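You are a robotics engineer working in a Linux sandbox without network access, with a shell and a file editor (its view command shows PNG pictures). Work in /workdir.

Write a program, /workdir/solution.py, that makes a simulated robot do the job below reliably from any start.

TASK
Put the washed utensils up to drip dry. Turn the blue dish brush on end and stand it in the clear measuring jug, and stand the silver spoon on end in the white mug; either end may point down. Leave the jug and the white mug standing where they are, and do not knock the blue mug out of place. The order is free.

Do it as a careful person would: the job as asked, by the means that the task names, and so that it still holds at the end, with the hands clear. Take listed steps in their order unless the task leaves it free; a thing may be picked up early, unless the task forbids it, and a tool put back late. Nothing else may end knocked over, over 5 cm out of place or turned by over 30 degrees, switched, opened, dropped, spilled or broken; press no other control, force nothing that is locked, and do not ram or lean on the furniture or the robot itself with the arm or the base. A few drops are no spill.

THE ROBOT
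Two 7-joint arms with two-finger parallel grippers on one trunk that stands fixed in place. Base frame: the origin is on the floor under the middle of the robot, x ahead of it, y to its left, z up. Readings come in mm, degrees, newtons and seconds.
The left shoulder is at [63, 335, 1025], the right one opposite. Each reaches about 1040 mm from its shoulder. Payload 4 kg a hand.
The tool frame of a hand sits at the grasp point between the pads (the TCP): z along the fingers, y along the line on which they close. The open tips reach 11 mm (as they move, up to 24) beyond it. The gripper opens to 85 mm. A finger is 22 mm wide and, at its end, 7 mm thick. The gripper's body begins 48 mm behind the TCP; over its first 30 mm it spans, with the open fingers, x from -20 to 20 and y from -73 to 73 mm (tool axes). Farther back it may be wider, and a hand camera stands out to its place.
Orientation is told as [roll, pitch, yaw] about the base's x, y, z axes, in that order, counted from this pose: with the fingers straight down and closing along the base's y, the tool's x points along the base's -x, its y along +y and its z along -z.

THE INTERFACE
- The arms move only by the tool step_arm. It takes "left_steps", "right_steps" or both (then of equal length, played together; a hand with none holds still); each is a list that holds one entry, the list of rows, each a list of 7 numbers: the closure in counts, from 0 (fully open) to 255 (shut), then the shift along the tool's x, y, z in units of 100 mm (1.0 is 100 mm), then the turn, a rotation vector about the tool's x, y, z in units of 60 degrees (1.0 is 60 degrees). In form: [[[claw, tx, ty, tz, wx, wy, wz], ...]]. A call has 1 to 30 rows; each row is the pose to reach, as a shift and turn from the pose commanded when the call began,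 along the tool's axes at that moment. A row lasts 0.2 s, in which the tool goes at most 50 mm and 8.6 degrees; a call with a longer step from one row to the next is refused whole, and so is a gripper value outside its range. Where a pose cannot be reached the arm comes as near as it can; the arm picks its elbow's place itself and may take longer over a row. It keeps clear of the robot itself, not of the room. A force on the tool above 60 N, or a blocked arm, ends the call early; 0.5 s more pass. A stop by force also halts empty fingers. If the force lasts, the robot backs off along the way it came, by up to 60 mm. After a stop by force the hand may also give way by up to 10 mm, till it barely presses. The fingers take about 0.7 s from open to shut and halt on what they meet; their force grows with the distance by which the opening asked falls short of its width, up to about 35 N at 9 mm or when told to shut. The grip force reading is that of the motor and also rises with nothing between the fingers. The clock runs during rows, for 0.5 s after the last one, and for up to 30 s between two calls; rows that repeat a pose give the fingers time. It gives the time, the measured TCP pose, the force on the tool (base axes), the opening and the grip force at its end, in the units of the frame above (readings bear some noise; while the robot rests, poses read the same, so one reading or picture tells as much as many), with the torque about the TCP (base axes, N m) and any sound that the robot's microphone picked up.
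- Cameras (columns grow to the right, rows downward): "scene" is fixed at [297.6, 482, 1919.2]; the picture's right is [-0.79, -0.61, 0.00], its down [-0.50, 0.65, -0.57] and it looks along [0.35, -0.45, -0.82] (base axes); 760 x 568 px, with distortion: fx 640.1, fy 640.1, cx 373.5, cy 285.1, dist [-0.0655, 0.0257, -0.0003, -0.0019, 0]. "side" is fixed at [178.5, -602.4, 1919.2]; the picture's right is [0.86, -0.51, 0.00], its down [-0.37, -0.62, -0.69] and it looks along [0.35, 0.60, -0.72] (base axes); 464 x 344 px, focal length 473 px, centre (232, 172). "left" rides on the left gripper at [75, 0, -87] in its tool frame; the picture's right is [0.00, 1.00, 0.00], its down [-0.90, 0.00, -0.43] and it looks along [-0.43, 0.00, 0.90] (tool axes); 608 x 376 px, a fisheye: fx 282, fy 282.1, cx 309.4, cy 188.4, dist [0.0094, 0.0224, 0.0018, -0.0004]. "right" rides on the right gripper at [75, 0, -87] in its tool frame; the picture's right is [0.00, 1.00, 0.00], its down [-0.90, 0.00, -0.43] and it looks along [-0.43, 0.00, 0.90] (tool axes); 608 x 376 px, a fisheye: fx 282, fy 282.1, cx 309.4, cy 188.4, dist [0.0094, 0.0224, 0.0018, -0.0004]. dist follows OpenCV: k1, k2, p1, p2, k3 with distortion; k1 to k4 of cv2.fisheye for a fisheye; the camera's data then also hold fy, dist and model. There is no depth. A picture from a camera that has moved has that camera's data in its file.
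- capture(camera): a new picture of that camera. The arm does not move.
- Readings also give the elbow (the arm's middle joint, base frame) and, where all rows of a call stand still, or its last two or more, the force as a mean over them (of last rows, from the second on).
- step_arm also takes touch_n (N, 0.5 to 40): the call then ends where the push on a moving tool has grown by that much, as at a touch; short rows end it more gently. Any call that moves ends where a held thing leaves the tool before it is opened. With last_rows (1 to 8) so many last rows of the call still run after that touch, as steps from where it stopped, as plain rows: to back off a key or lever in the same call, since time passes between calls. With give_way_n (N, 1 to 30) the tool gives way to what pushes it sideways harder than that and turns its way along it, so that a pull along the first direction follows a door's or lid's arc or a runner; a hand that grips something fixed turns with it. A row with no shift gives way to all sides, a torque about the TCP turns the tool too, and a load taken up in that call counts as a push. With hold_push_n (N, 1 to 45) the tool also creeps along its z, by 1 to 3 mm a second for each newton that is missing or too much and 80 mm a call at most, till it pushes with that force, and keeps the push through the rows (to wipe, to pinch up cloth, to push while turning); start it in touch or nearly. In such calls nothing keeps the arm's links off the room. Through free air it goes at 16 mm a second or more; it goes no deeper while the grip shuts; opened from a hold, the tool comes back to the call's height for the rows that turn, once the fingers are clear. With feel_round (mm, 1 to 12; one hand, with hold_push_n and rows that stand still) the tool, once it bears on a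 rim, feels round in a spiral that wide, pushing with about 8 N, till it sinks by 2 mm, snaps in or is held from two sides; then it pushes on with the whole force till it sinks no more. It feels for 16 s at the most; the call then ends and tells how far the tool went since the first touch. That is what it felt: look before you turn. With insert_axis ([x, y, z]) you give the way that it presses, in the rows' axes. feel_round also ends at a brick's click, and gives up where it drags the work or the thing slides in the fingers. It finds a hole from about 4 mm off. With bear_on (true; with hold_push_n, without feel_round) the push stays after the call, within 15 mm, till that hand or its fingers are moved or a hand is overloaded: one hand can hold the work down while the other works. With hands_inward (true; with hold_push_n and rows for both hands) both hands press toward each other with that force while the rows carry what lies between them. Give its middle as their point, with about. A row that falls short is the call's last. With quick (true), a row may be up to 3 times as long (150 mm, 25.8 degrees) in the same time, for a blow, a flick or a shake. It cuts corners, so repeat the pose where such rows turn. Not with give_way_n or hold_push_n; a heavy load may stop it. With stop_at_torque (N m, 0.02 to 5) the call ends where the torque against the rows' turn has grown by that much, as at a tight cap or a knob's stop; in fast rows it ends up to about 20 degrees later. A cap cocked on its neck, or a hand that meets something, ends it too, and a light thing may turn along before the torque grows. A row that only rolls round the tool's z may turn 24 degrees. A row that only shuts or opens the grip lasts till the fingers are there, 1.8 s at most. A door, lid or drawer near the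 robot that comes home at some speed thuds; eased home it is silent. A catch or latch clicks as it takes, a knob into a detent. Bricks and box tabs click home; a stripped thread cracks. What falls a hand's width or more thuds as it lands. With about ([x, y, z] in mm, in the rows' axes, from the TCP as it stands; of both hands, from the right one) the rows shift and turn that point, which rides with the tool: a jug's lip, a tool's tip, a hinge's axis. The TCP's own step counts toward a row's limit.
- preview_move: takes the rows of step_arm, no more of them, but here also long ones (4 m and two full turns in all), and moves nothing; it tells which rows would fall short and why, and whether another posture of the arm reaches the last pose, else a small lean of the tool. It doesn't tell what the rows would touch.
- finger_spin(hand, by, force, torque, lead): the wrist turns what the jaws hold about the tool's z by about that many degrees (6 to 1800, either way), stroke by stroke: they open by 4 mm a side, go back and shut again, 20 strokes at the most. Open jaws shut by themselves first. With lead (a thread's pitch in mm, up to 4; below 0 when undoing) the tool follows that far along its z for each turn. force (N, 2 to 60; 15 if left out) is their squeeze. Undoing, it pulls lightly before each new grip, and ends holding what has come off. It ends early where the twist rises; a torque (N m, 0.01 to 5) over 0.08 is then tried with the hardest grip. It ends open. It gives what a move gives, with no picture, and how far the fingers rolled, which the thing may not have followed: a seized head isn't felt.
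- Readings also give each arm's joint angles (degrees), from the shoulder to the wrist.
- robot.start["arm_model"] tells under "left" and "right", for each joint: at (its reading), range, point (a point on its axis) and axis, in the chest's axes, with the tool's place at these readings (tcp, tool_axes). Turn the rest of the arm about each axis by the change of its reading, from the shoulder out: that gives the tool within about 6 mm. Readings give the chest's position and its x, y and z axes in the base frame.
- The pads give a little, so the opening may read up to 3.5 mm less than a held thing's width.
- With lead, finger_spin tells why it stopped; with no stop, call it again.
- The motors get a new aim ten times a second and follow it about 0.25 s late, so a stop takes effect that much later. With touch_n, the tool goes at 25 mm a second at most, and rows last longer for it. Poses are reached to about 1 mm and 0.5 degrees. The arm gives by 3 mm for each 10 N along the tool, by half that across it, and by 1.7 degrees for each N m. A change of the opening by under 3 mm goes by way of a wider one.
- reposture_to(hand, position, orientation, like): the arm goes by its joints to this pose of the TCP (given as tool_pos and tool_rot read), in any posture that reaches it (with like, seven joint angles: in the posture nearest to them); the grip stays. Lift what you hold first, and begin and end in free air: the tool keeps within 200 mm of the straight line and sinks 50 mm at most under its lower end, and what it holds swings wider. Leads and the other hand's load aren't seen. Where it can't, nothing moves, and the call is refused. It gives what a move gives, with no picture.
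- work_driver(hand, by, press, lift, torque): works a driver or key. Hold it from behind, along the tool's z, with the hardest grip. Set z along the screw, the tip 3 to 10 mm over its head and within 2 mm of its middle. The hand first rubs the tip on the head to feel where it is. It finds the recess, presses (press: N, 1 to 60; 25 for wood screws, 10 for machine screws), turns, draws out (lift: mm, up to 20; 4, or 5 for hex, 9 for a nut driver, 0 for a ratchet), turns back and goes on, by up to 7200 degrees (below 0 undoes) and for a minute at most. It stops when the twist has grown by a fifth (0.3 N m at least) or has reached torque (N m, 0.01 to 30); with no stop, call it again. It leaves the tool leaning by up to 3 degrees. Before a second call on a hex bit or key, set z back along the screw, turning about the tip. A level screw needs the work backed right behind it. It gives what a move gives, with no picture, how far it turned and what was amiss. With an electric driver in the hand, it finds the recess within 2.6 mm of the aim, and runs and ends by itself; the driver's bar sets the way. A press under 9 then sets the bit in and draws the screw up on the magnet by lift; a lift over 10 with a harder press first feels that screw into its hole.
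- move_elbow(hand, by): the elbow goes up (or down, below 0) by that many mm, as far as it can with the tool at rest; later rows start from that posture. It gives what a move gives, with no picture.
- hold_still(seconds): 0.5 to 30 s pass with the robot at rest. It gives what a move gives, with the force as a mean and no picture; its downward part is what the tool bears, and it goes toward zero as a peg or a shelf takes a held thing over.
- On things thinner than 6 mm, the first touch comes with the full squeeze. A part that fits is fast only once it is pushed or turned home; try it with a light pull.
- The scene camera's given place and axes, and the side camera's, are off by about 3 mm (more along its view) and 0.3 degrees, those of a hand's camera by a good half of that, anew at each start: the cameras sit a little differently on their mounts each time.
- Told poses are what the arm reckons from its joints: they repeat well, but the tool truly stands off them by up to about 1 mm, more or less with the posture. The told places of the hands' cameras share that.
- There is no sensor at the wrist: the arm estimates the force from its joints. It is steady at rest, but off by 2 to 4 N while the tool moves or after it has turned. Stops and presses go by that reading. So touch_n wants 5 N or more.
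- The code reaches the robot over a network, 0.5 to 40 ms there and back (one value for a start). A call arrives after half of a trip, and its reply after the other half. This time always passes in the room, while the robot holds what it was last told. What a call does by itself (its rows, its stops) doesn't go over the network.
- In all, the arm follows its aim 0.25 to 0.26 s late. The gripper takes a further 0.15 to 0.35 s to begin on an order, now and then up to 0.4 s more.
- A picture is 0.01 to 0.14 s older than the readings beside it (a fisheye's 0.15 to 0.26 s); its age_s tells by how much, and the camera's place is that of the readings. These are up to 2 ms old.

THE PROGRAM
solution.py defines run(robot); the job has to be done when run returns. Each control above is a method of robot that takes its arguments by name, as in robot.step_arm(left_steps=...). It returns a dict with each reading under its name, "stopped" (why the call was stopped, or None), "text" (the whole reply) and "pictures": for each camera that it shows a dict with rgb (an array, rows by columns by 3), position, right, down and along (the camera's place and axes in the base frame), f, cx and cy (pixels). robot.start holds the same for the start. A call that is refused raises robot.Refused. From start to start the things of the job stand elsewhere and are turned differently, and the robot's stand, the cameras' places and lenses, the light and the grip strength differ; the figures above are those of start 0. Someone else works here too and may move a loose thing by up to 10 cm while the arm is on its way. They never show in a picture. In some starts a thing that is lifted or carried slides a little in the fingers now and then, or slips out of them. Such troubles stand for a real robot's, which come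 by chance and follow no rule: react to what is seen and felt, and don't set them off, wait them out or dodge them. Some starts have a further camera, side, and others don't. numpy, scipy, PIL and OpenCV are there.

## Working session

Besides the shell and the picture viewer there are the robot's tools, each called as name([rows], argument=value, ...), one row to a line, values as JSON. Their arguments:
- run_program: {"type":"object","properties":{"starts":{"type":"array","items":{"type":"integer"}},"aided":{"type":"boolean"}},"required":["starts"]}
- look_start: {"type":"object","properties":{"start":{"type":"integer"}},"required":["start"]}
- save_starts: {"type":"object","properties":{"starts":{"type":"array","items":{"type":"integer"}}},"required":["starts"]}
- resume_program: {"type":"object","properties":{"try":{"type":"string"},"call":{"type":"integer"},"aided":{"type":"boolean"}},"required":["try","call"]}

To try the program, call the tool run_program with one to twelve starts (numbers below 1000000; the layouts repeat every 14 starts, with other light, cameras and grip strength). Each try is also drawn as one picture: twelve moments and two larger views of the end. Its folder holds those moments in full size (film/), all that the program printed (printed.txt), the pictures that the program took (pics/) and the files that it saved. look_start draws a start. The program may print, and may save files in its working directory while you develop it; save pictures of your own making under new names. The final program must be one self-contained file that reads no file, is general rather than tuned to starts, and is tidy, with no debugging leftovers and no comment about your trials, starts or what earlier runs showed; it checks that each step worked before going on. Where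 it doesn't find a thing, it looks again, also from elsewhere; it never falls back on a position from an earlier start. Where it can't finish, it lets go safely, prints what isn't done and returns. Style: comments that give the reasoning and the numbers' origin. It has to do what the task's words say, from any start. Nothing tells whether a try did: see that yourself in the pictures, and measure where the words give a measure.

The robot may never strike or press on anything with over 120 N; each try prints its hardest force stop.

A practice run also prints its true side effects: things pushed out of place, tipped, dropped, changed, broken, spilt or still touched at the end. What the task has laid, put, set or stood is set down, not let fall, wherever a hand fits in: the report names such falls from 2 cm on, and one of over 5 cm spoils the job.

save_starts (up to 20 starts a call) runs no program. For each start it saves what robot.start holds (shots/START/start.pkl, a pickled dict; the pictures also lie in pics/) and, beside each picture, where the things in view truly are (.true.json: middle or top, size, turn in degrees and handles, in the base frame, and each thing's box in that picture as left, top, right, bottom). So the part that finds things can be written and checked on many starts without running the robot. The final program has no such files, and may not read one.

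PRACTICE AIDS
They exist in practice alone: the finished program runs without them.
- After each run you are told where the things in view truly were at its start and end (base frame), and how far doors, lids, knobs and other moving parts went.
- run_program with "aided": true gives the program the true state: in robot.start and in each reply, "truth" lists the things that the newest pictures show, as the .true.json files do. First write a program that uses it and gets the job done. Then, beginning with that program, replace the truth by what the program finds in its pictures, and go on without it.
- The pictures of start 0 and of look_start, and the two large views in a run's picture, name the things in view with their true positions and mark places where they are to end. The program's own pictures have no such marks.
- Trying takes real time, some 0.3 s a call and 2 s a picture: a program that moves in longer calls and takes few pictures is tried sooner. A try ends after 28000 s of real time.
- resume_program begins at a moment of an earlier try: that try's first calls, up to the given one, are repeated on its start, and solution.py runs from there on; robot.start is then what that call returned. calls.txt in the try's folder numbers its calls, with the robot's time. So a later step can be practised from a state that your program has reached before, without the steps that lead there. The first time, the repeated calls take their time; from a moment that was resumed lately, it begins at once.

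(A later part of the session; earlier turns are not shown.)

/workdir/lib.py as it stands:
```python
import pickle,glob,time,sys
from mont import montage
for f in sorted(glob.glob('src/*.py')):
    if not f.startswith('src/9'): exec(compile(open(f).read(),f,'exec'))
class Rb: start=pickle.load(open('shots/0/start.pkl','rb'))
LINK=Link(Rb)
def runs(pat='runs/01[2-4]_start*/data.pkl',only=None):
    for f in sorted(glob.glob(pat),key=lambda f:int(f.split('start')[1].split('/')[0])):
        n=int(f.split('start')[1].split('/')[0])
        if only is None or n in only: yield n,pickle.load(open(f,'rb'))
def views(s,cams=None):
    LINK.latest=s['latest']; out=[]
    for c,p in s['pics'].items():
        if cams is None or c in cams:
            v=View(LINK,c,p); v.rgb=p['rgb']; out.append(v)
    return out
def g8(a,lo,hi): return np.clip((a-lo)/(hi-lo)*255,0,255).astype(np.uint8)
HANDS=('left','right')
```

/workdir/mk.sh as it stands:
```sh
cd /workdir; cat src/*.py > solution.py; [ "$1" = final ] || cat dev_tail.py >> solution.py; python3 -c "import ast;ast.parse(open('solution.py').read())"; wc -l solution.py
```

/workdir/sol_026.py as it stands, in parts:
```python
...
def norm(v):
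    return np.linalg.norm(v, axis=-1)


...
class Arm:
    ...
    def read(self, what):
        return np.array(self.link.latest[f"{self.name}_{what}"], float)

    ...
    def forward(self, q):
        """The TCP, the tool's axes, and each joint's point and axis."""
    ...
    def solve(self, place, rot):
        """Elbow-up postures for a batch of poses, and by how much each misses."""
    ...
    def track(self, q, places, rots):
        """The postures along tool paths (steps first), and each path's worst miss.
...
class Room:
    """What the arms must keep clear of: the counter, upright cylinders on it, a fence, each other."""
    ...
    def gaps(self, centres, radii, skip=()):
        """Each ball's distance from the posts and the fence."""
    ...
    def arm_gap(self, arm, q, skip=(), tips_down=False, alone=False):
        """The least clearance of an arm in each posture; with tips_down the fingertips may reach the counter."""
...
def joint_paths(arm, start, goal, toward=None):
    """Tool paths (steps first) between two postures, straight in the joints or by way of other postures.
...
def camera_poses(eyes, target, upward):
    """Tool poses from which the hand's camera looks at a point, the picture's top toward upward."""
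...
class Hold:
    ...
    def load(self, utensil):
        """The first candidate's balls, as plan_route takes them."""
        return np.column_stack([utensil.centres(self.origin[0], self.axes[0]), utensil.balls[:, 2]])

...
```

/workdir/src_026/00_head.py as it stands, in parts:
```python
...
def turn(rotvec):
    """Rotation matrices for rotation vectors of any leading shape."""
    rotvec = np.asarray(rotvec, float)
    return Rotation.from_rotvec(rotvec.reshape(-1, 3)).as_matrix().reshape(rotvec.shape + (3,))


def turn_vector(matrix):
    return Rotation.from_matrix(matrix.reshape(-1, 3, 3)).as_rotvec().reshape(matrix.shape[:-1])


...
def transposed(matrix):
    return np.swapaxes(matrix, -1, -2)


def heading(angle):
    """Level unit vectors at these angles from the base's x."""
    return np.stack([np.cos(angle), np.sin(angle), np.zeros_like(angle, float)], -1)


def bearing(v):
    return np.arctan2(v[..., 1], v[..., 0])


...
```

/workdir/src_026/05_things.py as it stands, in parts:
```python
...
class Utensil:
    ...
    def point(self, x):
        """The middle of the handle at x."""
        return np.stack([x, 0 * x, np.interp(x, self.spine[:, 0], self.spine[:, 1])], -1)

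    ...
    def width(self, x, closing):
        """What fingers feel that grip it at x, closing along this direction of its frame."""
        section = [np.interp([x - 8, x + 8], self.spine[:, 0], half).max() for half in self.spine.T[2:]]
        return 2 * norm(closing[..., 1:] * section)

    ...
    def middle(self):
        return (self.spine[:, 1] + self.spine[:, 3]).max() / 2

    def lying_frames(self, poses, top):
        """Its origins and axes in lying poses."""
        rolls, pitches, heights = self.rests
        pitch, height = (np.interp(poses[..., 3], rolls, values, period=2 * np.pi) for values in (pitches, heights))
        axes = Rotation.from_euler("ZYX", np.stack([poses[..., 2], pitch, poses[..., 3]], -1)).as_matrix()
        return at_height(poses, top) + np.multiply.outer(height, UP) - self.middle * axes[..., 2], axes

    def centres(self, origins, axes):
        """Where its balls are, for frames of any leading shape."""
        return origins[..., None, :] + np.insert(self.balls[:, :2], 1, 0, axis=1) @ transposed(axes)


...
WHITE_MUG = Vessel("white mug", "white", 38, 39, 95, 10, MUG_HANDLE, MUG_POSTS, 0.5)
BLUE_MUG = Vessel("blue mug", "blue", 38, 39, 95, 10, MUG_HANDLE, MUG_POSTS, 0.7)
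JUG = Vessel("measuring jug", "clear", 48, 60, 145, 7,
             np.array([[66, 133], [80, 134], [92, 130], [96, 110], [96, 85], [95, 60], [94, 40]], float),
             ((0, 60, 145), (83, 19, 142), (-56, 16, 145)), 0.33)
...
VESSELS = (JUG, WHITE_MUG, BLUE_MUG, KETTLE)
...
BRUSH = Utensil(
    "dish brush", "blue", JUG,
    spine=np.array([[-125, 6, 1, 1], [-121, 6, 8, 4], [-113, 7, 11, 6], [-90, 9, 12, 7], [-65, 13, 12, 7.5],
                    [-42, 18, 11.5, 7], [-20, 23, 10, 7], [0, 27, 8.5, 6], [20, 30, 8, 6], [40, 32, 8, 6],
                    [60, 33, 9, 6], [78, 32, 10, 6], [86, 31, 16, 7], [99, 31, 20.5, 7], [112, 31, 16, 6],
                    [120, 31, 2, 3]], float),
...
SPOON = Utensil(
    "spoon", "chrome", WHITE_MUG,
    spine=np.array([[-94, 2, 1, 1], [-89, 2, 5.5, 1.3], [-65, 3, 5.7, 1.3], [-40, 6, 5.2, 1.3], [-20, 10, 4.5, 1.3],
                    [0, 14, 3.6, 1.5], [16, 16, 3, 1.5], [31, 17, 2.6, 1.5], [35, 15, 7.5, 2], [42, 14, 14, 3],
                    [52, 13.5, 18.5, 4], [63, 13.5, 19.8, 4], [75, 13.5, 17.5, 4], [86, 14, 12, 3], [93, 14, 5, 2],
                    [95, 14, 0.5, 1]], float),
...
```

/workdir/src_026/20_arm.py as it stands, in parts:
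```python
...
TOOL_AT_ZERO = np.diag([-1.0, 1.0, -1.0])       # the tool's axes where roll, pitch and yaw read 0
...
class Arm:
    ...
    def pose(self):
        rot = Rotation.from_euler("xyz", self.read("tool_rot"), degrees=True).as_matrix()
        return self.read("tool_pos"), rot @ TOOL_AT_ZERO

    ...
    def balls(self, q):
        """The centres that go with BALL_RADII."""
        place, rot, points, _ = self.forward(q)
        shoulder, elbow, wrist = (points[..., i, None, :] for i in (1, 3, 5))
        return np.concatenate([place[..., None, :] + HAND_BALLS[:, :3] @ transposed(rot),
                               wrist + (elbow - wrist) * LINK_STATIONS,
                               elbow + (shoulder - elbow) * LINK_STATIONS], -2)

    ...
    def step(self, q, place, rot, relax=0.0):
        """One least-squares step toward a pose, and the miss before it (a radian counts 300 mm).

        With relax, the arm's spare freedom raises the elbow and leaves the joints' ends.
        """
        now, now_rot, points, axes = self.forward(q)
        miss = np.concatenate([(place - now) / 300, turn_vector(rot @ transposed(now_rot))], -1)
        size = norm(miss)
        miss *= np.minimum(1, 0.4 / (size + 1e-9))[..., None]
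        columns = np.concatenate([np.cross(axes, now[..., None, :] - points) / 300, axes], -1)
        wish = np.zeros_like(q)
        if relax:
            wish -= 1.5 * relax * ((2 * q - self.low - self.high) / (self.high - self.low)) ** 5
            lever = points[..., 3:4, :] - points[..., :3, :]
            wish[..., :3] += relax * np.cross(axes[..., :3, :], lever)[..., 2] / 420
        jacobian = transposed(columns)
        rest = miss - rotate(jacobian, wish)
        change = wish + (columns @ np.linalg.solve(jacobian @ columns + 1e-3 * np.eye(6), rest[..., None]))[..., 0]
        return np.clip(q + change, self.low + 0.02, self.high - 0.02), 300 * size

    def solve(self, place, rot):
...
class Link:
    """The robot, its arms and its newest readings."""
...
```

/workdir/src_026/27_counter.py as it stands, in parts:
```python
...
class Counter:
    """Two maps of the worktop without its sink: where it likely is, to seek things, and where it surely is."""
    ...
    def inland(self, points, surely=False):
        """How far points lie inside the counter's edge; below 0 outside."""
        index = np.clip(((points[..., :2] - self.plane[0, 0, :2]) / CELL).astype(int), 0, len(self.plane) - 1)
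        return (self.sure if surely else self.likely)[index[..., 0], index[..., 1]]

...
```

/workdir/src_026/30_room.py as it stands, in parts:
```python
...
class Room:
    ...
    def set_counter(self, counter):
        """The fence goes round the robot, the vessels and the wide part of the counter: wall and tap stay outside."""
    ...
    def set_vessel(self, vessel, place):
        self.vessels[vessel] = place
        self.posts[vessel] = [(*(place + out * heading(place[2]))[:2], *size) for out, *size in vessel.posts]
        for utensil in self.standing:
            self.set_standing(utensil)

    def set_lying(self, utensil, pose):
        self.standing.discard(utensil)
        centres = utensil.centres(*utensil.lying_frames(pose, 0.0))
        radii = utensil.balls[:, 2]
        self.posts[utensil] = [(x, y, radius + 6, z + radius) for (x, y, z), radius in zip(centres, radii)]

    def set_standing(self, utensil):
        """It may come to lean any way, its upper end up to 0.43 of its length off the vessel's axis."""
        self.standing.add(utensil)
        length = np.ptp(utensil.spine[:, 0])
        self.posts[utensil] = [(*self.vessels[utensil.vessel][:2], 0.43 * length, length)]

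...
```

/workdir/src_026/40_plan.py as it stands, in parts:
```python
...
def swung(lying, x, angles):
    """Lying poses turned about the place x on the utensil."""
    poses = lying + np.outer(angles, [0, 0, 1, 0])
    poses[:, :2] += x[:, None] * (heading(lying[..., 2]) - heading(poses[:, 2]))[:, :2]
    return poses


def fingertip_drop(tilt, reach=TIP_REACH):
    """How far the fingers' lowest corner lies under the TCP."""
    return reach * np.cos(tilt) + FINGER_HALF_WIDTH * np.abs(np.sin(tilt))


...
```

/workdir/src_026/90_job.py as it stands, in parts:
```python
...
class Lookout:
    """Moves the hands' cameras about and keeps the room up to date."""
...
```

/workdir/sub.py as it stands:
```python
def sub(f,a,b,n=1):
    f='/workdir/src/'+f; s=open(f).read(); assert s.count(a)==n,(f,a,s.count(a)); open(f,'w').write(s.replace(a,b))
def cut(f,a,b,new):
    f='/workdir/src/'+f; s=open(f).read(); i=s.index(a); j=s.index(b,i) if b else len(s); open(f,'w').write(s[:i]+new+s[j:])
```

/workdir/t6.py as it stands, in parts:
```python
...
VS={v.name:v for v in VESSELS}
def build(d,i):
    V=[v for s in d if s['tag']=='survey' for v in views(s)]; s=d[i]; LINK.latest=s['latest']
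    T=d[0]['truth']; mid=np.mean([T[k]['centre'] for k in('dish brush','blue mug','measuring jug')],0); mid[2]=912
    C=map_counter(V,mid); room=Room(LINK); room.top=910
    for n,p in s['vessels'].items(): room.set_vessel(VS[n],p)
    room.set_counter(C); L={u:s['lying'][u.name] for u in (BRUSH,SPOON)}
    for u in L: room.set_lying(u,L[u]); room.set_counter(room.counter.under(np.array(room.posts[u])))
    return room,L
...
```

View /workdir/runs/026_start203/film.png

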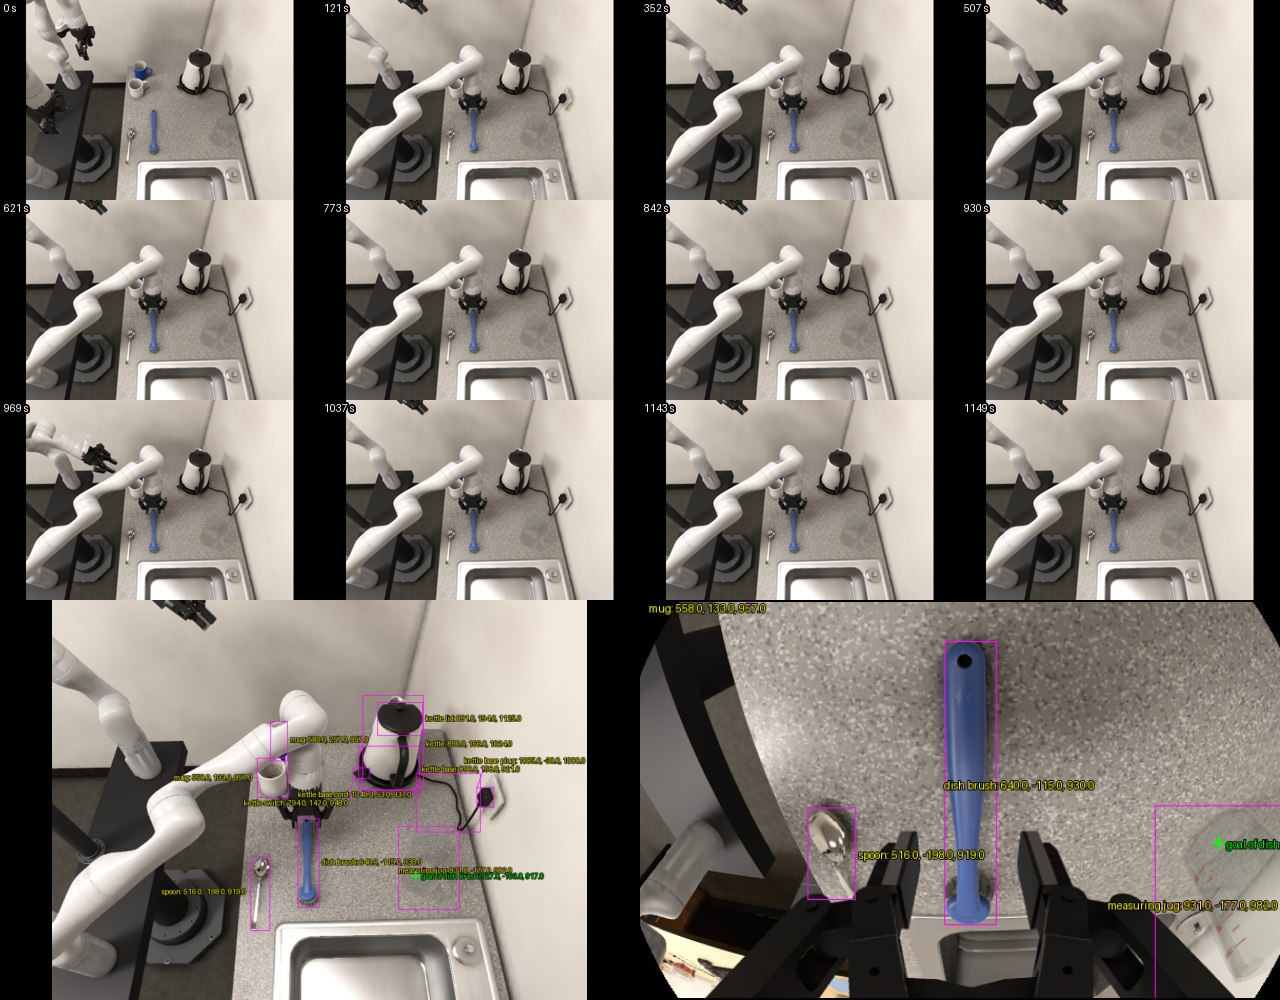

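View /workdir/runs/026_start209/film.png

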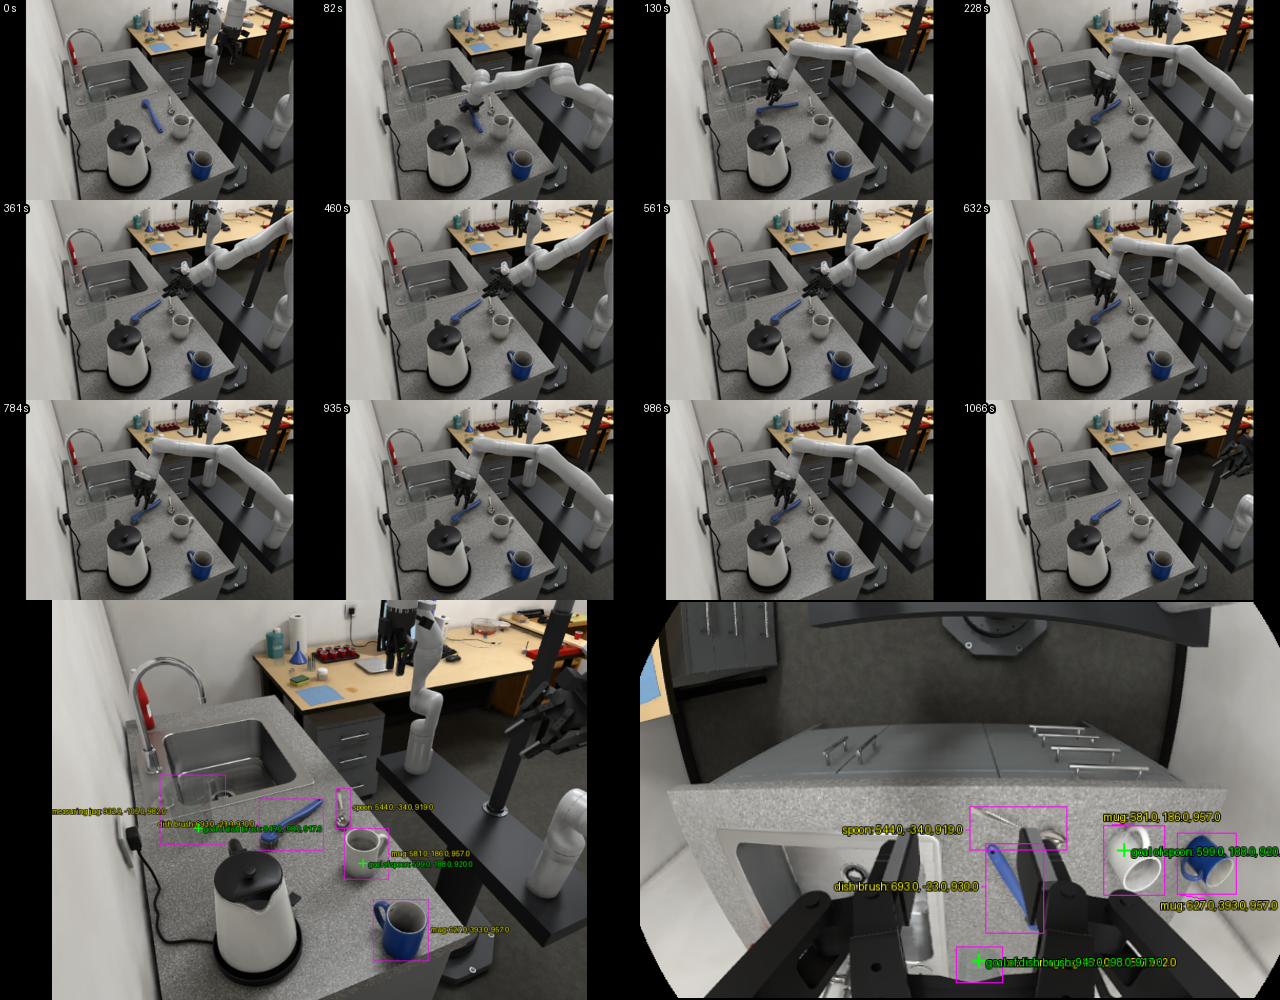

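```bash
cd /workdir && cat > solution.py <<'EOF'
import pickle
def run(robot):
    s={k:v for k,v in robot.start.items() if k!='pictures'}
    pickle.dump(s,open('state.pkl','wb'))
    print({k:v for k,v in s.items() if k.endswith(('angles','tool_pos','tool_rot','width'))})
    raise SystemExit('state only')
EOF
wc -l t7.py t8.py t9.py t10.py; head -c 1500 t10.py
```

```text
  26 t7.py
  32 t8.py
  21 t9.py
   5 t10.py
  84 total
from lib import *
from t6 import build
d=pickle.load(open('runs/021_start55/data.pkl','rb')); room,L=build(d,22); room.set_standing(BRUSH); room.set_standing(SPOON)
arm=LINK.arms[1]; print(arm.pose[0],arm.pose[1][:,2],np.degrees(arm.joints),room.vessels[WHITE_MUG], LINK.arms[0].pose[0], d[-1]['latest']['right_tool_pos'])
c=arm.balls(arm.joints); print(room.gaps(c,BALL_RADII).round(), room.arm_gap(arm,arm.joints), room.arm_gap(arm,arm.joints,alone=True))
```

resume_program(try="026_start203", call=49)

```text
start 203: the program crashed; ended at 121 s after 0 calls; force stops 0; side effects: none; picture: runs/027_start203/film.png
truly, at the start (base frame, mm): dish brush middle [641.0, -120.0, 930.0], turned -90.0 degrees; measuring jug middle [983.0, -173.0, 982.0], turned -72.0 degrees; spoon middle [516.0, -198.0, 919.0], turned 85.0 degrees; mug middle [558.0, 133.0, 957.0], turned 27.0 degrees; mug middle [580.0, 257.0, 957.0], turned -9.0 degrees
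truly, at the end (base frame, mm): dish brush middle [640.0, -115.0, 930.0], turned -89.0 degrees; measuring jug middle [931.0, -177.0, 982.0], turned -76.0 degrees; spoon middle [516.0, -198.0, 919.0], turned 85.0 degrees; mug middle [558.0, 133.0, 957.0], turned 27.0 degrees; mug middle [580.0, 257.0, 957.0], turned -9.0 degrees; kettle switch middle [794.0, 142.0, 948.0], turned to 0.0 degrees (shut 0.0, open 14.0); top sink unit drawer middle [718.0, 87.0, 779.0], slid to 0.0 (shut 0.0, open 475.0); kettle middle [890.0, 166.0, 1024.0], turned -90.0 degrees; kettle lid middle [891.0, 194.0, 1125.0], turned to -0.0 degrees (shut 0.0, open 82.0); kettle base middle [890.0, 198.0, 921.0], turned -90.0 degrees; second sink unit drawer middle [718.0, 87.0, 635.0], slid to 0.0 (shut 0.0, open 475.0); kettle base cord middle [1049.0, 53.0, 937.0]; kettle base plug middle [1085.0, -30.0, 1080.0], turned -90.0 degrees
truly, parts that move: kettle lid turns from 0 (shut) to 82 (open) degrees: -0 at the start, -0 to -0 on the way, -0 at the end; kettle switch turns from 0 (shut) to 14 (open) degrees: 0 at the start, 0 to 0 on the way, 0 at the end; tap spout turns from 0 (shut) to 60 (open) degrees: 0 at the start, 0 to 0 on the way, 0 at the end; top sink unit drawer slides from 0 (shut) to 475 (open) mm: 0 at the start, 0 to 0 on the way, 0 at the end; second sink unit drawer slides from 0 (shut) to 475 (open) mm: 0 at the start, 0 to 0 on the way, 0 at the end
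{'left_tool_pos': [399.7, 347.5, 1317.7], 'left_tool_rot': [24.6, 42.0, -172.4], 'left_gripper_width': 43.9, 'left_joint angles': [15.3, -22.2, 28.9, 88.9, -20.0, 74.1, 16.4], 'right_tool_pos': [640.4, -59.2, 1022.3], 'right_tool_rot': [0.0, -11.9, -90.2], 'right_gripper_width': 44.6, 'right_joint angles': [29.9, 63.6, 0.9, 5.3, 10.6, 116.7, 64.7]}
state only
```

```bash
cd /workdir && sh mk.sh && cat >> solution.py <<'EOF'
MOST_GOES=3
_r2=run
def run(robot):
    _r2(robot); raise SystemExit('cut short on purpose')
EOF
```

```text
1838 solution.py
```

run_program(starts=[209], aided=true)

```text
start 209: the program crashed; ended at 172 s after 79 calls; force stops 0; side effects: none; picture: runs/028_start209/film.png
truly, at the start (base frame, mm): dish brush middle [680.0, 22.0, 930.0], turned -90.0 degrees; measuring jug middle [932.0, -105.0, 982.0], turned -154.0 degrees; spoon middle [544.0, -34.0, 919.0], turned 69.0 degrees; mug middle [581.0, 186.0, 957.0], turned -175.0 degrees; mug middle [627.0, 393.0, 957.0], turned -70.0 degrees
truly, at the end (base frame, mm): dish brush middle [737.0, -44.0, 930.0], turned 1.0 degrees; measuring jug middle [932.0, -105.0, 982.0], turned -154.0 degrees; spoon middle [544.0, -34.0, 919.0], turned 69.0 degrees; mug middle [581.0, 186.0, 957.0], turned -175.0 degrees; mug middle [627.0, 393.0, 957.0], turned -70.0 degrees
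truly, parts that move: kettle lid turns from 0 (shut) to 82 (open) degrees: -0 at the start, -0 to -0 on the way, -0 at the end; kettle switch turns from 0 (shut) to 14 (open) degrees: 0 at the start, 0 to 0 on the way, 0 at the end; tap spout turns from 0 (shut) to 60 (open) degrees: 0 at the start, 0 to 0 on the way, 0 at the end; top sink unit drawer slides from 0 (shut) to 475 (open) mm: 0 at the start, 0 to 0 on the way, 0 at the end; second sink unit drawer slides from 0 (shut) to 475 (open) mm: 0 at the start, 0 to 0 on the way, 0 at the end
   #2 vessel err measuring jug [ 6. -2.]
   #3 vessel err measuring jug [ 7. -2.]
   norouter norouter norouter norouter norouter norouter norouter noaim norouter norouter norouter norouter norouter norouter noaim norouter #2d 0.79e2 #2s 0.57e2 top908 norouter norouter norouter #4d 0.55e3 norouter WAY 10.2l x40 t30 s1 RELAY k0 #5d 0.59e2 t64
Setback: the dish brush is no longer where it was
   #6 vessel err measuring jug [ 7. -2.]
   norouter norouter #7d 0.56e2 norouter WAY 12.1l x15 t30 s1 RELAY k0 #8d 0.56e3 #8d 0.57e3 touch-22 top910.1 w17.1 norouter free-1 t117
   norouter norouter #10d 0.62e3 norouter WAY 9.0l x15 t30 s1 RELAY k0 #11d 0.62e2 #11d 0.68e2 touch-20 top910.1 w17.7 norouter free1 t168
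Not done: the dish brush is not seen standing in the measuring jug.
Not done: the spoon is not seen standing in the white mug.
   norouter
cut short on purpose
```

```bash
cd /workdir && cp sol_026.py solution.py && cat > t14.py <<'EOF'
from lib import *
from t6 import build
exec(open('src/90_job.py').read())
def why(room,arm,goal):
    start=arm.joints; places,rots=joint_paths(arm,start,goal); postures,miss=arm.track(start,places,rots); gaps=room.arm_gap(arm,postures)
    print(' start',np.degrees(start).round(),'goal',np.degrees(goal).round()); print(' miss',np.sort(miss).round(1)[::6]); print(' gap0',gaps[0,0].round(),'min gaps',np.sort(gaps.min(0)).round()[::6])
    for k in (0,5):
        m=norm(arm.forward(postures[:,k])[0]-places[:,k]); print('  path',k,'miss',m.round(1)[::3],'\n   gaps',gaps[::3,k].round(),'\n   q',np.degrees(postures[::12,k]).round().tolist())
def parkq(lo,arm):
    eye = arm.shoulder + [330, 50 * np.sign(arm.shoulder[1]), 400]
    places, rots = camera_poses(eye[None], eye + (lo.middle - eye) * [0.45, 0.45, 1], [1, 0, 0.5]); q,m=arm.solve(places, rots); print(' park miss',m); return q[0]
d=pickle.load(open('runs/028_start209/data.pkl','rb')); LINK.latest=dict(d[0]['latest']); 
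st=pickle.load(open('shots/13/start.pkl','rb')); LINK.latest['pictures']=st['pictures']
import json; sc=json.load(open('runs/028_start209/pics/000_scene.json')); LINK.latest['pictures']=dict(scene=sc)
room=Room(LINK); lo=Lookout(LINK,room); arm=LINK.arms[1]; print(arm.pose,lo.middle,np.degrees(arm.high)); why(room,arm,parkq(lo,arm))
d=pickle.load(open('runs/025_start77/data.pkl','rb')); room,L=build(d,7); LINK.latest=pickle.load(open('runs/027_start203/state.pkl','rb')); lo.middle=room.counter.middle; why(room,arm,parkq(lo,arm))
for n in range(56):
    s=pickle.load(open('shots/%d/start.pkl'%n,'rb'))
    if n%14 in (13,9,0): print(n,s['left_tool_pos'],s['left_tool_rot'],s['right_tool_pos'],s['right_tool_rot'],s['right_joint angles'])
EOF
python3 t14.py
```

```text
(array([ 352.4, -130.4, 1274.6]), array([[-1.        ,  0.        ,  0.        ],
       [ 0.        ,  0.99999848,  0.00174533],
       [ 0.        ,  0.00174533, -0.99999848]])) [ 604.02656 -104.0704   900.     ] [175. 126. 175. 145. 175. 117. 175.]
 park miss [5.52091888e-13]
 start [ 25.  11. -12.  52.   3. 118. 144.] goal [-13. -17.  13.  83. -24.  86.  24.]
 miss [12.6 12.6 12.6 12.6 12.6 12.6 12.6 12.6 12.6 12.6]
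 gap0 73.0 min gaps [73. 73. 73. 73. 73. 73. 73. 73. 73. 73.]
  path 0 miss [9. 0. 0. 0. 0. 0. 0. 0. 0. 0. 0. 0. 0. 0. 0. 0. 0.] 
   gaps [73. 73. 73. 73. 73. 73. 73. 73. 73. 73. 73. 73. 73. 73. 73. 73. 73.] 
   q [[25.0, 11.0, -12.0, 52.0, 3.0, 116.0, 144.0], [18.0, 4.0, -4.0, 59.0, -4.0, 109.0, 115.0], [10.0, -3.0, 3.0, 67.0, -10.0, 101.0, 84.0], [1.0, -10.0, 10.0, 75.0, -17.0, 94.0, 53.0], [-11.0, -18.0, 14.0, 83.0, -23.0, 86.0, 23.0]]
  path 5 miss [9.  6.4 3.8 0.8 0.  0.  0.  0.  0.  0.  0.  0.  0.  0.  0.  0.  0. ] 
   gaps [73. 73. 73. 73. 73. 73. 73. 73. 73. 73. 73. 73. 73. 73. 73. 73. 73.] 
   q [[25.0, 11.0, -12.0, 52.0, 3.0, 116.0, 144.0], [32.0, 26.0, -10.0, 6.0, 9.0, 116.0, 138.0], [7.0, 11.0, -7.0, 25.0, -4.0, 113.0, 84.0], [-15.0, -4.0, 8.0, 45.0, -25.0, 111.0, 35.0], [-21.0, -17.0, 9.0, 83.0, -27.0, 88.0, 27.0]]
 park miss [4.38121959e-13]
 start [ 30.  64.   1.   5.  11. 117.  65.] goal [-16. -20.  12.  89. -29.  79.  27.]
 miss [5.8 5.8 5.8 5.8 5.8 5.8 5.8 5.8 5.8 5.8]
 gap0 61.0 min gaps [-86.  14.  32.  34.  61.  61.  61.  61.  61.  61.]
  path 0 miss [4. 0. 0. 0. 0. 0. 0. 0. 0. 0. 0. 0. 0. 0. 0. 0. 0.] 
   gaps [61. 63. 63. 63. 63. 63. 63. 63. 63. 63. 63. 63. 63. 63. 63. 63. 63.] 
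   q [[30.0, 64.0, 1.0, 5.0, 11.0, 116.0, 65.0], [17.0, 43.0, -2.0, 26.0, 5.0, 107.0, 54.0], [3.0, 22.0, -2.0, 47.0, -5.0, 97.0, 44.0], [-10.0, 1.0, 3.0, 68.0, -19.0, 88.0, 37.0], [-18.0, -20.0, 11.0, 89.0, -30.0, 79.0, 28.0]]
  path 5 miss [4. 0. 0. 0. 0. 0. 0. 0. 0. 0. 0. 0. 0. 0. 0. 0. 0.] 
   gaps [61. 37. 63. 63. 63. 63. 63. 63. 63. 63. 63. 63. 63. 63. 63. 63. 63.] 
   q [[30.0, 64.0, 1.0, 5.0, 11.0, 116.0, 65.0], [15.0, 45.0, -2.0, 18.0, 5.0, 112.0, 52.0], [-6.0, 17.0, -3.0, 38.0, -10.0, 106.0, 34.0], [-25.0, -10.0, 9.0, 57.0, -33.0, 103.0, 22.0], [-26.0, -19.0, 7.0, 89.0, -33.0, 81.0, 32.0]]
0 [349.0, 141.5, 1246.2] [0.1, 0.0, 0.1] [314.0, -570.9, 1246.0] [0.0, 0.0, 0.0] [-35.9, 7.6, 9.9, 61.3, -1.4, 111.2, -134.8]
9 [318.5, 331.5, 1245.9] [0.0, 0.0, 0.0] [374.2, -335.5, 1129.5] [0.0, -0.2, 0.1] [104.6, -28.0, 69.8, 92.8, 26.5, 96.7, 146.2]
13 [342.8, 155.0, 1246.0] [0.0, 0.0, -0.1] [357.4, -117.6, 1246.7] [0.1, -0.1, -0.1] [31.9, 10.1, -4.7, 58.0, 0.9, 111.7, 143.7]
14 [356.7, 118.9, 1246.1] [0.0, 0.0, -0.1] [314.2, -571.1, 1245.9] [0.0, 0.0, 0.0] [-22.9, 7.7, 26.4, 61.7, -3.7, 111.3, -132.3]
23 [258.1, 380.4, 1245.9] [0.0, 0.0, 0.0] [373.8, -335.4, 1129.3] [0.0, 0.0, 0.0] [-70.4, 25.2, -101.7, 89.8, 24.8, 95.1, 149.8]
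27 [333.2, 174.5, 1273.0] [0.0, 0.0, 0.0] [347.9, -142.7, 1245.8] [0.0, 0.0, 0.0] [29.9, 7.0, -3.7, 62.0, 0.5, 111.1, 146.7]
28 [342.8, 156.2, 1246.3] [-0.1, -0.1, 0.2] [340.3, -159.8, 1247.0] [0.0, -0.2, 0.0] [28.8, 4.7, -2.7, 64.4, 0.3, 110.7, 148.7]
37 [278.6, 365.7, 1245.7] [0.0, 0.1, 0.0] [373.6, -335.4, 1128.9] [0.1, 0.0, 0.1] [104.4, -27.8, 70.2, 92.9, 26.1, 96.5, 146.8]
41 [329.7, 180.5, 1245.8] [0.0, 0.0, -0.1] [351.4, -134.0, 1246.2] [0.0, 0.0, -0.1] [29.5, 8.1, -5.4, 60.6, 0.8, 111.3, 145.4]
42 [358.9, 113.4, 1246.1] [0.0, 0.0, -0.1] [313.5, -570.7, 1246.0] [0.0, 0.0, 0.0] [-41.1, 7.7, 3.3, 61.1, -0.5, 111.3, -135.8]
51 [259.5, 380.0, 1245.8] [0.0, 0.0, 0.1] [373.6, -335.3, 1129.4] [0.0, 0.0, 0.0] [-70.3, 25.2, -101.7, 89.8, 24.8, 95.1, 149.8]
55 [352.3, 130.5, 1245.7] [0.0, 0.1, -0.1] [350.1, -138.1, 1246.0] [0.0, 0.0, -0.1] [29.9, 7.6, -4.2, 61.3, 0.6, 111.2, 146.0]
```

```bash
cd /workdir && cat > ed.py <<'EOF'
from sub import *
sub('20_arm.py','''        return np.clip(q + change, self.low + 0.02, self.high - 0.02), 300 * size
''','''        # Plans stay a degree off the joints' ends, but a real joint may already stand there.
        return np.clip(q + change, np.minimum(q, self.low + 0.02), np.maximum(q, self.high - 0.02)), 300 * size
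''')
EOF
python3 ed.py && python3 t14.py | grep -E "^ miss|start"
cat > mkw.py <<'EOF'
from lib import *
from t6 import build
W={}
for f in sorted(glob.glob('runs/02[2345]_start*/data.pkl'))[::-1]:
    n=int(f.split('start')[1].split('/')[0])%14
    if n in W: continue
    d=pickle.load(open(f,'rb')); i=min(i for i,s in enumerate(d) if s['tag']!='survey'); room,L=build(d,i)
    W[n]=dict(plane=room.counter.plane,bare=room.counter.bare,vessels={v.name:p for v,p in room.vessels.items()},lying={u.name:p for u,p in L.items()})
    print(n,f,list(W[n]['vessels']))
pickle.dump(W,open('v/worlds.pkl','wb'))
EOF
python3 mkw.py
cat > sim.py <<'EOF'
# kinematic stand-in for the robot, with sight replaced by the truth: finds dead ends of planning and job logic
import pickle,glob,time,sys,os,types,traceback,io,contextlib
for f in sorted(glob.glob(os.environ.get('SRC','src')+'/*.py')): exec(compile(open(f).read(),f,'exec'))
WORLDS=pickle.load(open('v/worlds.pkl','rb')); VS={v.name:v for v in VESSELS}; US={u.name:u for u in (BRUSH,SPOON)}
class Fake:
    class Refused(Exception): pass
    def __init__(s,seed,wild):
        s.rng=r=np.random.default_rng(seed); n=seed%14; st=pickle.load(open('shots/%d/start.pkl'%(n+14*r.integers(4)),'rb'))
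        s.start=st; s.link=Link(s); s.arms={a.name:a for a in s.link.arms}; s.q={a.name:a.joints for a in s.link.arms}
        for a in s.link.arms: a.low,a.high=a.low-0.03,a.high+0.03
        s.open={'left':85.,'right':85.}; s.t=0; s.log=[]; s.mingap=(99,'')
        w=WORLDS[n]; s.counter=Counter(w['plane'],w['bare']); s.room=Room(s.link); s.room.top=910.
        for k,p in w['vessels'].items(): s.room.set_vessel(VS[k],p.copy())
        s.room.set_counter(s.counter); s.lying={US[k]:p*[1,1,1,0] for k,p in w['lying'].items()}; s.standing=set(); s.held=None
        for u,p in s.lying.items(): s.room.set_lying(u,p)
        if wild:
            for th in (JUG,WHITE_MUG,BLUE_MUG,BRUSH,SPOON): s.shove(th,0,70,np.pi)
        s.moves=r.choice(3,p=[.4,.5,.1]); s.slip=r.choice([0,.012,.025]); s.start={**st,**s.readings()}
    def fits(s,th,p,gap=8):
        if isinstance(th,Vessel):
            C=np.array([(*(p+o*heading(p[2]))[:2],915,r) for o,r,h in th.posts]); ok=s.counter.inland(C[:1])[0]>20 or norm(p[:2]-s.room.vessels[th][:2])<15
            return ok and (s.room.gaps(C[:,:3],C[:,3],(th,))>gap).all() and min(norm((p-a.shoulder)[:2]) for a in s.link.arms)<960
        c=th.centres(*th.lying_frames(p,910.)); return (s.room.gaps(c,th.balls[:,2],(th,))>gap).all() and s.counter.inland(c)[1:].min()>5 and s.counter.inland(c,True).max()>0
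    def shove(s,th,lo,hi,ang):
        for _ in range(60):
            p=(s.room.vessels if isinstance(th,Vessel) else s.lying)[th].copy(); p[:2]+=s.rng.uniform(lo,hi)*heading(np.array(s.rng.uniform(0,7)))[:2]; p[2]+=s.rng.uniform(-ang,ang)
            if s.fits(th,p,15):
                if isinstance(th,Vessel): s.room.set_vessel(th,p)
                else: s.lying[th]=p; s.room.set_lying(th,p)
                return True
    def readings(s):
        out={'time':s.t,'stopped':None}
        for n,a in s.arms.items():
            p,R=a.forward(s.q[n])[:2]; out[n+'_tool_pos']=p.round(1); out[n+'_tool_rot']=Rotation.from_matrix(R@TOOL_AT_ZERO).as_euler('xyz',degrees=True).round(1)
            out[n+'_joint angles']=np.degrees(s.q[n]).round(1); out[n+'_gripper_width']=s.open[n]
        s.link.latest=out; return out
    def hold_still(s,seconds): s.t+=1; return s.readings()
    def frame(s):
        u,n,o,A,_=s.held; p,R=s.arms[n].forward(s.q[n])[:2]; return p+R@o,R@A
    def inside(s,u,c): return norm(c[-1,:2]-s.room.vessels[u.vessel][:2])<u.vessel.foot_radius-8
    def release(s,slip):
        u,n,_,_,roll=s.held; o,A=s.frame(); c=u.centres(o,A); h=c[:,2].min()-910-u.balls[-1,2]; s.held=None; r=s.rng
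        if s.inside(u,c) and A[2,0]<-.8: s.standing.add(u); s.room.set_standing(u); return
        if not slip and h>25: s.log.append('LETFALL%.0f'%h)
        for k in range(400):
            sp=(slip*.3*max(h,10))+k*.5; p=np.array([*(o[:2]+r.normal(size=2)*sp),bearing(A[:,0])+r.normal()*(sp/100+3*(abs(A[2,0])>.8)),roll])
            if slip and h>60: p[3]=np.radians(r.choice(u.rolls)) if r.random()<.35 else 0
            if s.fits(u,p,1): break
        s.lying[u]=p; s.room.set_lying(u,p)
    def touching(s,n):
        p,R=s.arms[n].forward(s.q[n])[:2]
        if s.held and s.held[1]==n:
            u=s.held[0]; c=u.centres(*s.frame())
            if s.inside(u,c): return c[-1,2]-u.balls[-1,2]<910+u.vessel.floor
            return p[2]<s.grip_z
        return p[2]-fingertip_drop(np.arccos(min(1,-R[2,2])),22)<910
    def step_arm(s,left_steps=None,right_steps=None,touch_n=None):
        n='left' if left_steps else 'right'; rows=np.array((left_steps or right_steps)[0]); a=s.arms[n]; p0,R0=a.forward(s.q[n])[:2]; stopped=None
        P=np.vstack([p0,p0+100*rows[:,1:4]@R0.T]); R=np.concatenate([R0[None],R0@turn(np.radians(60*rows[:,4:]))])
        if len(rows)>30 or norm(np.diff(P,axis=0)).max()>50 or np.degrees(norm(turn_vector(transposed(R[:-1])@R[1:]))).max()>8.6: raise s.Refused('row too long')
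        if rows[0,0]<255:
            if s.held and s.held[1]==n: s.release(0)
            s.open[n]=85*(1-rows[0,0]/255)
        elif not s.held and s.open[n]>1:
            s.open[n]=0.
            for u,l in list(s.lying.items()):
                o,A=u.lying_frames(l,910.); x=((p0-o)@A)[0]; pt=o+A@u.point(x); off=(pt-p0)@R0
                if abs(x)<u.spine[-1,0] and abs(off[1])<20 and abs(off[0])<20 and abs(off[2])<35:
                    sk=np.arctan(np.tan(bearing(R0[:,1])+np.pi/2-l[2])); o,A=u.lying_frames(swung(l,np.array([x]),np.array([sk]))[0],910.); o=o-off[1]*R0[:,1]
                    s.held=[u,n,(o-p0)@R0,R0.T@A,l[3]]; s.open[n]=float(u.width(x,R0[:,1]@A)); s.grip_z=p0[2]; del s.lying[u]; del s.room.posts[u]; s.slid=s.rng.random()<.5; break
        for p,r in zip(P[1:],R[1:]):
            for _ in range(4): s.q[n],miss=a.step(s.q[n],p,r,relax=0.002*s.rng.normal())
            s.t+=.2; s.readings()
            g=s.room.arm_gap(a,s.q[n],(BRUSH,SPOON),True,True)
            if g<s.mingap[0]: s.mingap=(g,'%s@%.0f'%(n,s.t))
            if touch_n and s.touching(n): stopped='touch'; break
            if s.held and s.held[1]==n and p[2]>s.grip_z+10 and not touch_n:
                if s.slid and s.rng.random()<.05:
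                    s.slid=False; T=turn(np.array([0,s.rng.normal()*.12,0])); s.held[2:4]=T@(s.held[2]+s.held[3][:,0]*s.rng.uniform(0,8)),T@s.held[3]
                if s.rng.random()<s.slip: s.release(1); s.open[n]=0.; stopped='left the tool'; break
        s.t+=.5; return {**s.readings(),'stopped':stopped}
W=None
def _views(self,*arms,fixed=True):
    if sys._getframe(1).f_code.co_name in('take','locate') and W.moves and W.rng.random()<.3:
        th=[JUG,WHITE_MUG,*W.lying,*W.lying][W.rng.integers(2+2*len(W.lying))]
        if not any(u.vessel is th for u in W.standing):
            old=copy(W.room.vessels); ok=W.shove(th,30,100,.3)
            if isinstance(th,Vessel) and min(W.room.arm_gap(a,W.q[a.name],(BRUSH,SPOON),True,True) for a in W.link.arms)<10: W.room.set_vessel(th,old[th])
            elif ok: W.moves-=1; W.log.append('mv:'+th.name.split()[-1])
    return [types.SimpleNamespace(camera=a.name,eye=a.pose[0]) for a in arms if a]+[types.SimpleNamespace(camera='scene',eye=np.array([0,0,1900.]))]*fixed
Lookout.views=_views; Lookout.telling=lambda s,u,V:V
def map_counter(V,m): return W.counter
def find_vessel(v,V,top,places):
    t=W.room.vessels.get(v)
    return (t[:2]+W.rng.normal(size=2)*1.5,.8) if t is not None and norm(places-t[:2]).min()<6 else (places[0],.1)
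def find_handle(v,*a): return W.room.vessels[v][2],.3
def find_lying(u,V,room,ex,within):
    t=W.lying.get(u)
    return (t+W.rng.normal(size=4)*[1.5,1.5,.01,0],.6) if t is not None and (ex is None or norm(t[:2]-ex[:2])<within) else (ex if ex is not None else np.array([*W.counter.middle[:2],0,0]),.1)
def find_held(u,V,o,A,*a): return (*W.frame(),.7) if W.held else (o,A,0)
def standing_score(u,*a): return .7*(u in W.standing)
def _wrap(owner,name,after):
    f=getattr(owner,name)
    def g(*a,**k): r=f(*a,**k); after(r,*a,**k); return r
    setattr(owner,name,g)
_wrap(Errand,'approach',lambda r,s:W.log.append('%s%s%s%.0f'%(s.utensil.name[0],s.arm.name[0],'R' if s.way.spot is not None else '',s.way.cost)))
_wrap(Lookout,'aim',lambda r,*a,**k:r or k.get('only') or len(a)>4 or W.log.append('noaim'))
SHORT={'slipped':'slip','no longer':'moved','vessel has':'vmoved','neither arm':'NOWAY','no clear way on':'NOCARRY','close by':'CLOSE','would not go':'NOGO','fell short':'SHORT'}
def print_(t):
    if t.startswith('Setback'): W.log.append(next((v for k,v in SHORT.items() if k in t),t[9:60]))
    elif t.startswith('The arms'): W.log.append(t)
def episode(seed,wild):
    global W,print
    W=Fake(seed,wild); t0=time.time(); p=print; print=print_
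    try: run(W)
    except Exception: W.log.append('CRASH '+traceback.format_exc()[-500:])
    print=p; high=min(a.forward(W.q[a.name])[0][2] for a in W.link.arms)
    print('ok  ' if len(W.standing)==2 else 'FAIL',seed,'L%d'%(seed%14),'%.0fs'%(time.time()-t0),' '.join(W.log),'GAP%.0f%s'%W.mingap if W.mingap[0]<3 else '','UNPARKED' if high<1250 else '',flush=True)
if __name__=='__main__':
    for seed in eval(sys.argv[2]): episode(seed,int(sys.argv[1]))
EOF
export OMP_NUM_THREADS=1; (timeout 400 python3 sim.py 0 "range(0,14,2)" > v/o1 2>&1 & timeout 400 python3 sim.py 0 "range(1,14,2)" > v/o2 2>&1; wait); cat v/o1 v/o2
```

```text
 start [ 25.  11. -12.  52.   3. 118. 144.] goal [-13. -17.  13.  83. -24.  86.  24.]
 miss [0.  0.  0.  0.  0.  3.2 3.5 3.6 3.7 4.3]
 start [ 30.  64.   1.   5.  11. 117.  65.] goal [-16. -20.  12.  89. -29.  79.  27.]
 miss [0.  0.  0.  0.1 0.1 0.5 0.7 0.8 1.1 2.2]
9 runs/025_start79/data.pkl ['measuring jug', 'white mug', 'blue mug', 'kettle']
8 runs/025_start78/data.pkl ['measuring jug', 'white mug', 'blue mug', 'kettle']
7 runs/025_start77/data.pkl ['measuring jug', 'white mug', 'blue mug', 'kettle']
6 runs/025_start76/data.pkl ['measuring jug', 'white mug', 'blue mug', 'kettle']
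5 runs/025_start75/data.pkl ['measuring jug', 'white mug', 'blue mug', 'kettle']
4 runs/025_start74/data.pkl ['measuring jug', 'white mug', 'blue mug', 'kettle']
3 runs/025_start73/data.pkl ['measuring jug', 'white mug', 'blue mug', 'kettle']
2 runs/024_start72/data.pkl ['measuring jug', 'white mug', 'blue mug', 'kettle']
1 runs/024_start71/data.pkl ['measuring jug', 'white mug', 'blue mug', 'kettle']
0 runs/024_start70/data.pkl ['measuring jug', 'white mug', 'blue mug', 'kettle']
13 runs/023_start69/data.pkl ['measuring jug', 'white mug', 'blue mug', 'kettle']
12 runs/023_start68/data.pkl ['measuring jug', 'white mug', 'blue mug', 'kettle']
11 runs/023_start67/data.pkl ['measuring jug', 'white mug', 'blue mug', 'kettle']
10 runs/023_start66/data.pkl ['measuring jug', 'white mug', 'blue mug', 'kettle']
ok   0 L0 83s drR9 dl4 NOGO dl6 slip dr3 slip sl3 NOGO sr3 NOGO sl4 left the tool dr9 left the tool GAP-47right@6 
FAIL 2 L2 225s dlR8 dr3 NOGO dr4 NOGO dr5 NOGO sr3 NOGO sr4 NOGO sr4 NOGO dr5 NOGO dr6 NOGO dr6 NOGO sr5 NOGO sr5 NOGO sr6 NOGO dr7 NOGO dr7 NOGO dr8 NOGO sr6 NOGO sr7 NOGO sr7 NOGO dl8 NOGO GAP-11right@82 
ok   4 L4 79s mv:brush drR10 dl5 slip dlR9 slip drR8 slip sr7 left the tool drR8 slip dr3 slip dr4 slip dr5 slip drR15 dr6 left the tool GAP0right@382 
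ok   1 L1 29s dl4 mv:jug vmoved dr5 mv:spoon left the tool sr3 left the tool  
FAIL 3 L3 178s dr3 NOGO dr4 NOGO dr5 NOGO sr4 NOGO sr5 NOGO sr5 NOGO dr5 sr5 NOGO sr5 NOGO sr6 NOGO sr6 NOGO sr7 NOGO sr7 NOGO srR8 sl3 NOGO sl4 NOGO sl5 NOGO sl5 NOGO sl6 NOGO sl6 NOGO GAP1right@1449 
ok   5 L5 43s dr3 slip dr4 mv:brush moved dlR10 dl4 left the tool sr3 left the tool  
ok   7 L7 41s mv:mug dr7 left the tool sr3 slip sr4 slip sr4 slip  
ok   9 L9 47s dl5 slip dl7 slip dl7 left the tool sr3 left the tool GAP-69right@18 
```

```bash
cd /workdir && python3 - <<'EOF'
s=open('sim.py').read()
s=s.replace("            for _ in range(4): s.q[n],miss","            before=s.q[n]\n            for _ in range(4): s.q[n],miss")
s=s.replace("if touch_n and s.touching(n): stopped='touch'; break","if touch_n and s.touching(n): s.q[n]=(before+s.q[n])/2; s.q[n]=before if s.touching(n) else s.q[n]; stopped='touch'; break")
s=s.replace("            g=s.room.arm_gap(a,s.q[n],(BRUSH,SPOON),True,True)\n","            F=s.room.fence; s.room.fence=F[:0]; g=s.room.arm_gap(a,s.q[n],tuple(s.lying)+tuple(s.standing),True,True); s.room.fence=F\n")
open('sim.py','w').write(s)
EOF
export OMP_NUM_THREADS=1; (timeout 550 python3 sim.py 0 "range(0,56,2)" > v/o1 2>&1 & timeout 550 python3 sim.py 0 "range(1,56,2)" > v/o2 2>&1; wait); cat v/o1 v/o2
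```

```text
ok   0 L0 31s drR9 dl5 sl3 slip sl4  
ok   2 L2 25s dlR8 dr3 sr3  
ok   4 L4 62s mv:brush drR10 dl5 slip dlR9 slip drR13 dr3 slip sr3 drR9 dr4  
ok   6 L6 37s dlR7 dr3 sr3 slip sr4  
ok   8 L8 24s dr5 sl3  
ok   10 L10 37s dlR12 dr9 sr3 slip sr5  
ok   12 L12 23s dr5 sl3  
ok   14 L0 59s drR9 slip drR8 dr4 sl3 slip sr3 slip sr4 slip slR9 sl4  
ok   16 L2 32s mv:mug dl8 sr3 slip sr4 slip  
ok   18 L4 44s drR8 mv:jug vmoved drR8 slip drR9 dr3 slip sr3 slip sl3 dlR11 dr4  
ok   20 L6 33s dlR7 dr3 mv:brush moved dlR8 dr4 sr3  
ok   22 L8 22s dr5 sl3  
ok   24 L10 31s mv:brush dlR12 dr9 sr3  
ok   26 L12 21s dr5 sl3  
ok   28 L0 57s drR9 slip mv:spoon drR9 dr4 slip sl3 slip sr3 slip slR9 sl4 slip sl8  
ok   1 L1 26s dl4 mv:jug vmoved dr5 mv:spoon sr3  
ok   3 L3 18s dr3 sr3  
ok   5 L5 28s dr3 slip dr5 mv:spoon sr3  
ok   7 L7 26s mv:mug dr7 sr3 slip sr4  
ok   9 L9 28s dl5 sr3 slip sl4  
ok   11 L11 22s mv:spoon dl3 sr7  
ok   13 L13 29s dlR11 mv:spoon slip dr5 sr3  
ok   15 L1 22s dl4 mv:spoon sr3  
ok   17 L3 24s dr3 sr3 slip sr4  
ok   19 L5 20s mv:brush dr4 mv:mug sr3  
ok   21 L7 25s dr7 sr3 mv:spoon moved sr4 slip  
ok   23 L9 31s dl5 slip dl6 sr3 slip sl4 slip  
ok   25 L11 22s dl3 sl4  
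ok   27 L13 26s dlR10 dr6 sr3 slip sr4  
ok   29 L1 15s dl4 sr3  
ok   31 L3 23s dr3 sr3 slip sl6 slip sl6  
ok   33 L5 24s mv:jug dr3 sr3 slip sr4  
ok   35 L7 26s dr7 mv:brush moved dr10 sr3  
ok   37 L9 33s dl4 slip mv:spoon dlR8 dl4 slip sl3  
ok   39 L11 39s dl3 sl4 slip mv:spoon srR7 sr3 slip sr4  
```

```bash
cd /workdir && rm -rf src_sim && cp -r src src_sim && export OMP_NUM_THREADS=1 SRC=src_sim; (python3 sim.py 1 "range(100,200)" > v/s1 2>&1 & python3 sim.py 1 "range(200,300)" > v/s2 2>&1; wait); echo done
```

```text
Still running in the background as job /tmp/bash_jobs.1000/4afeab07431c (pid 8252).
```

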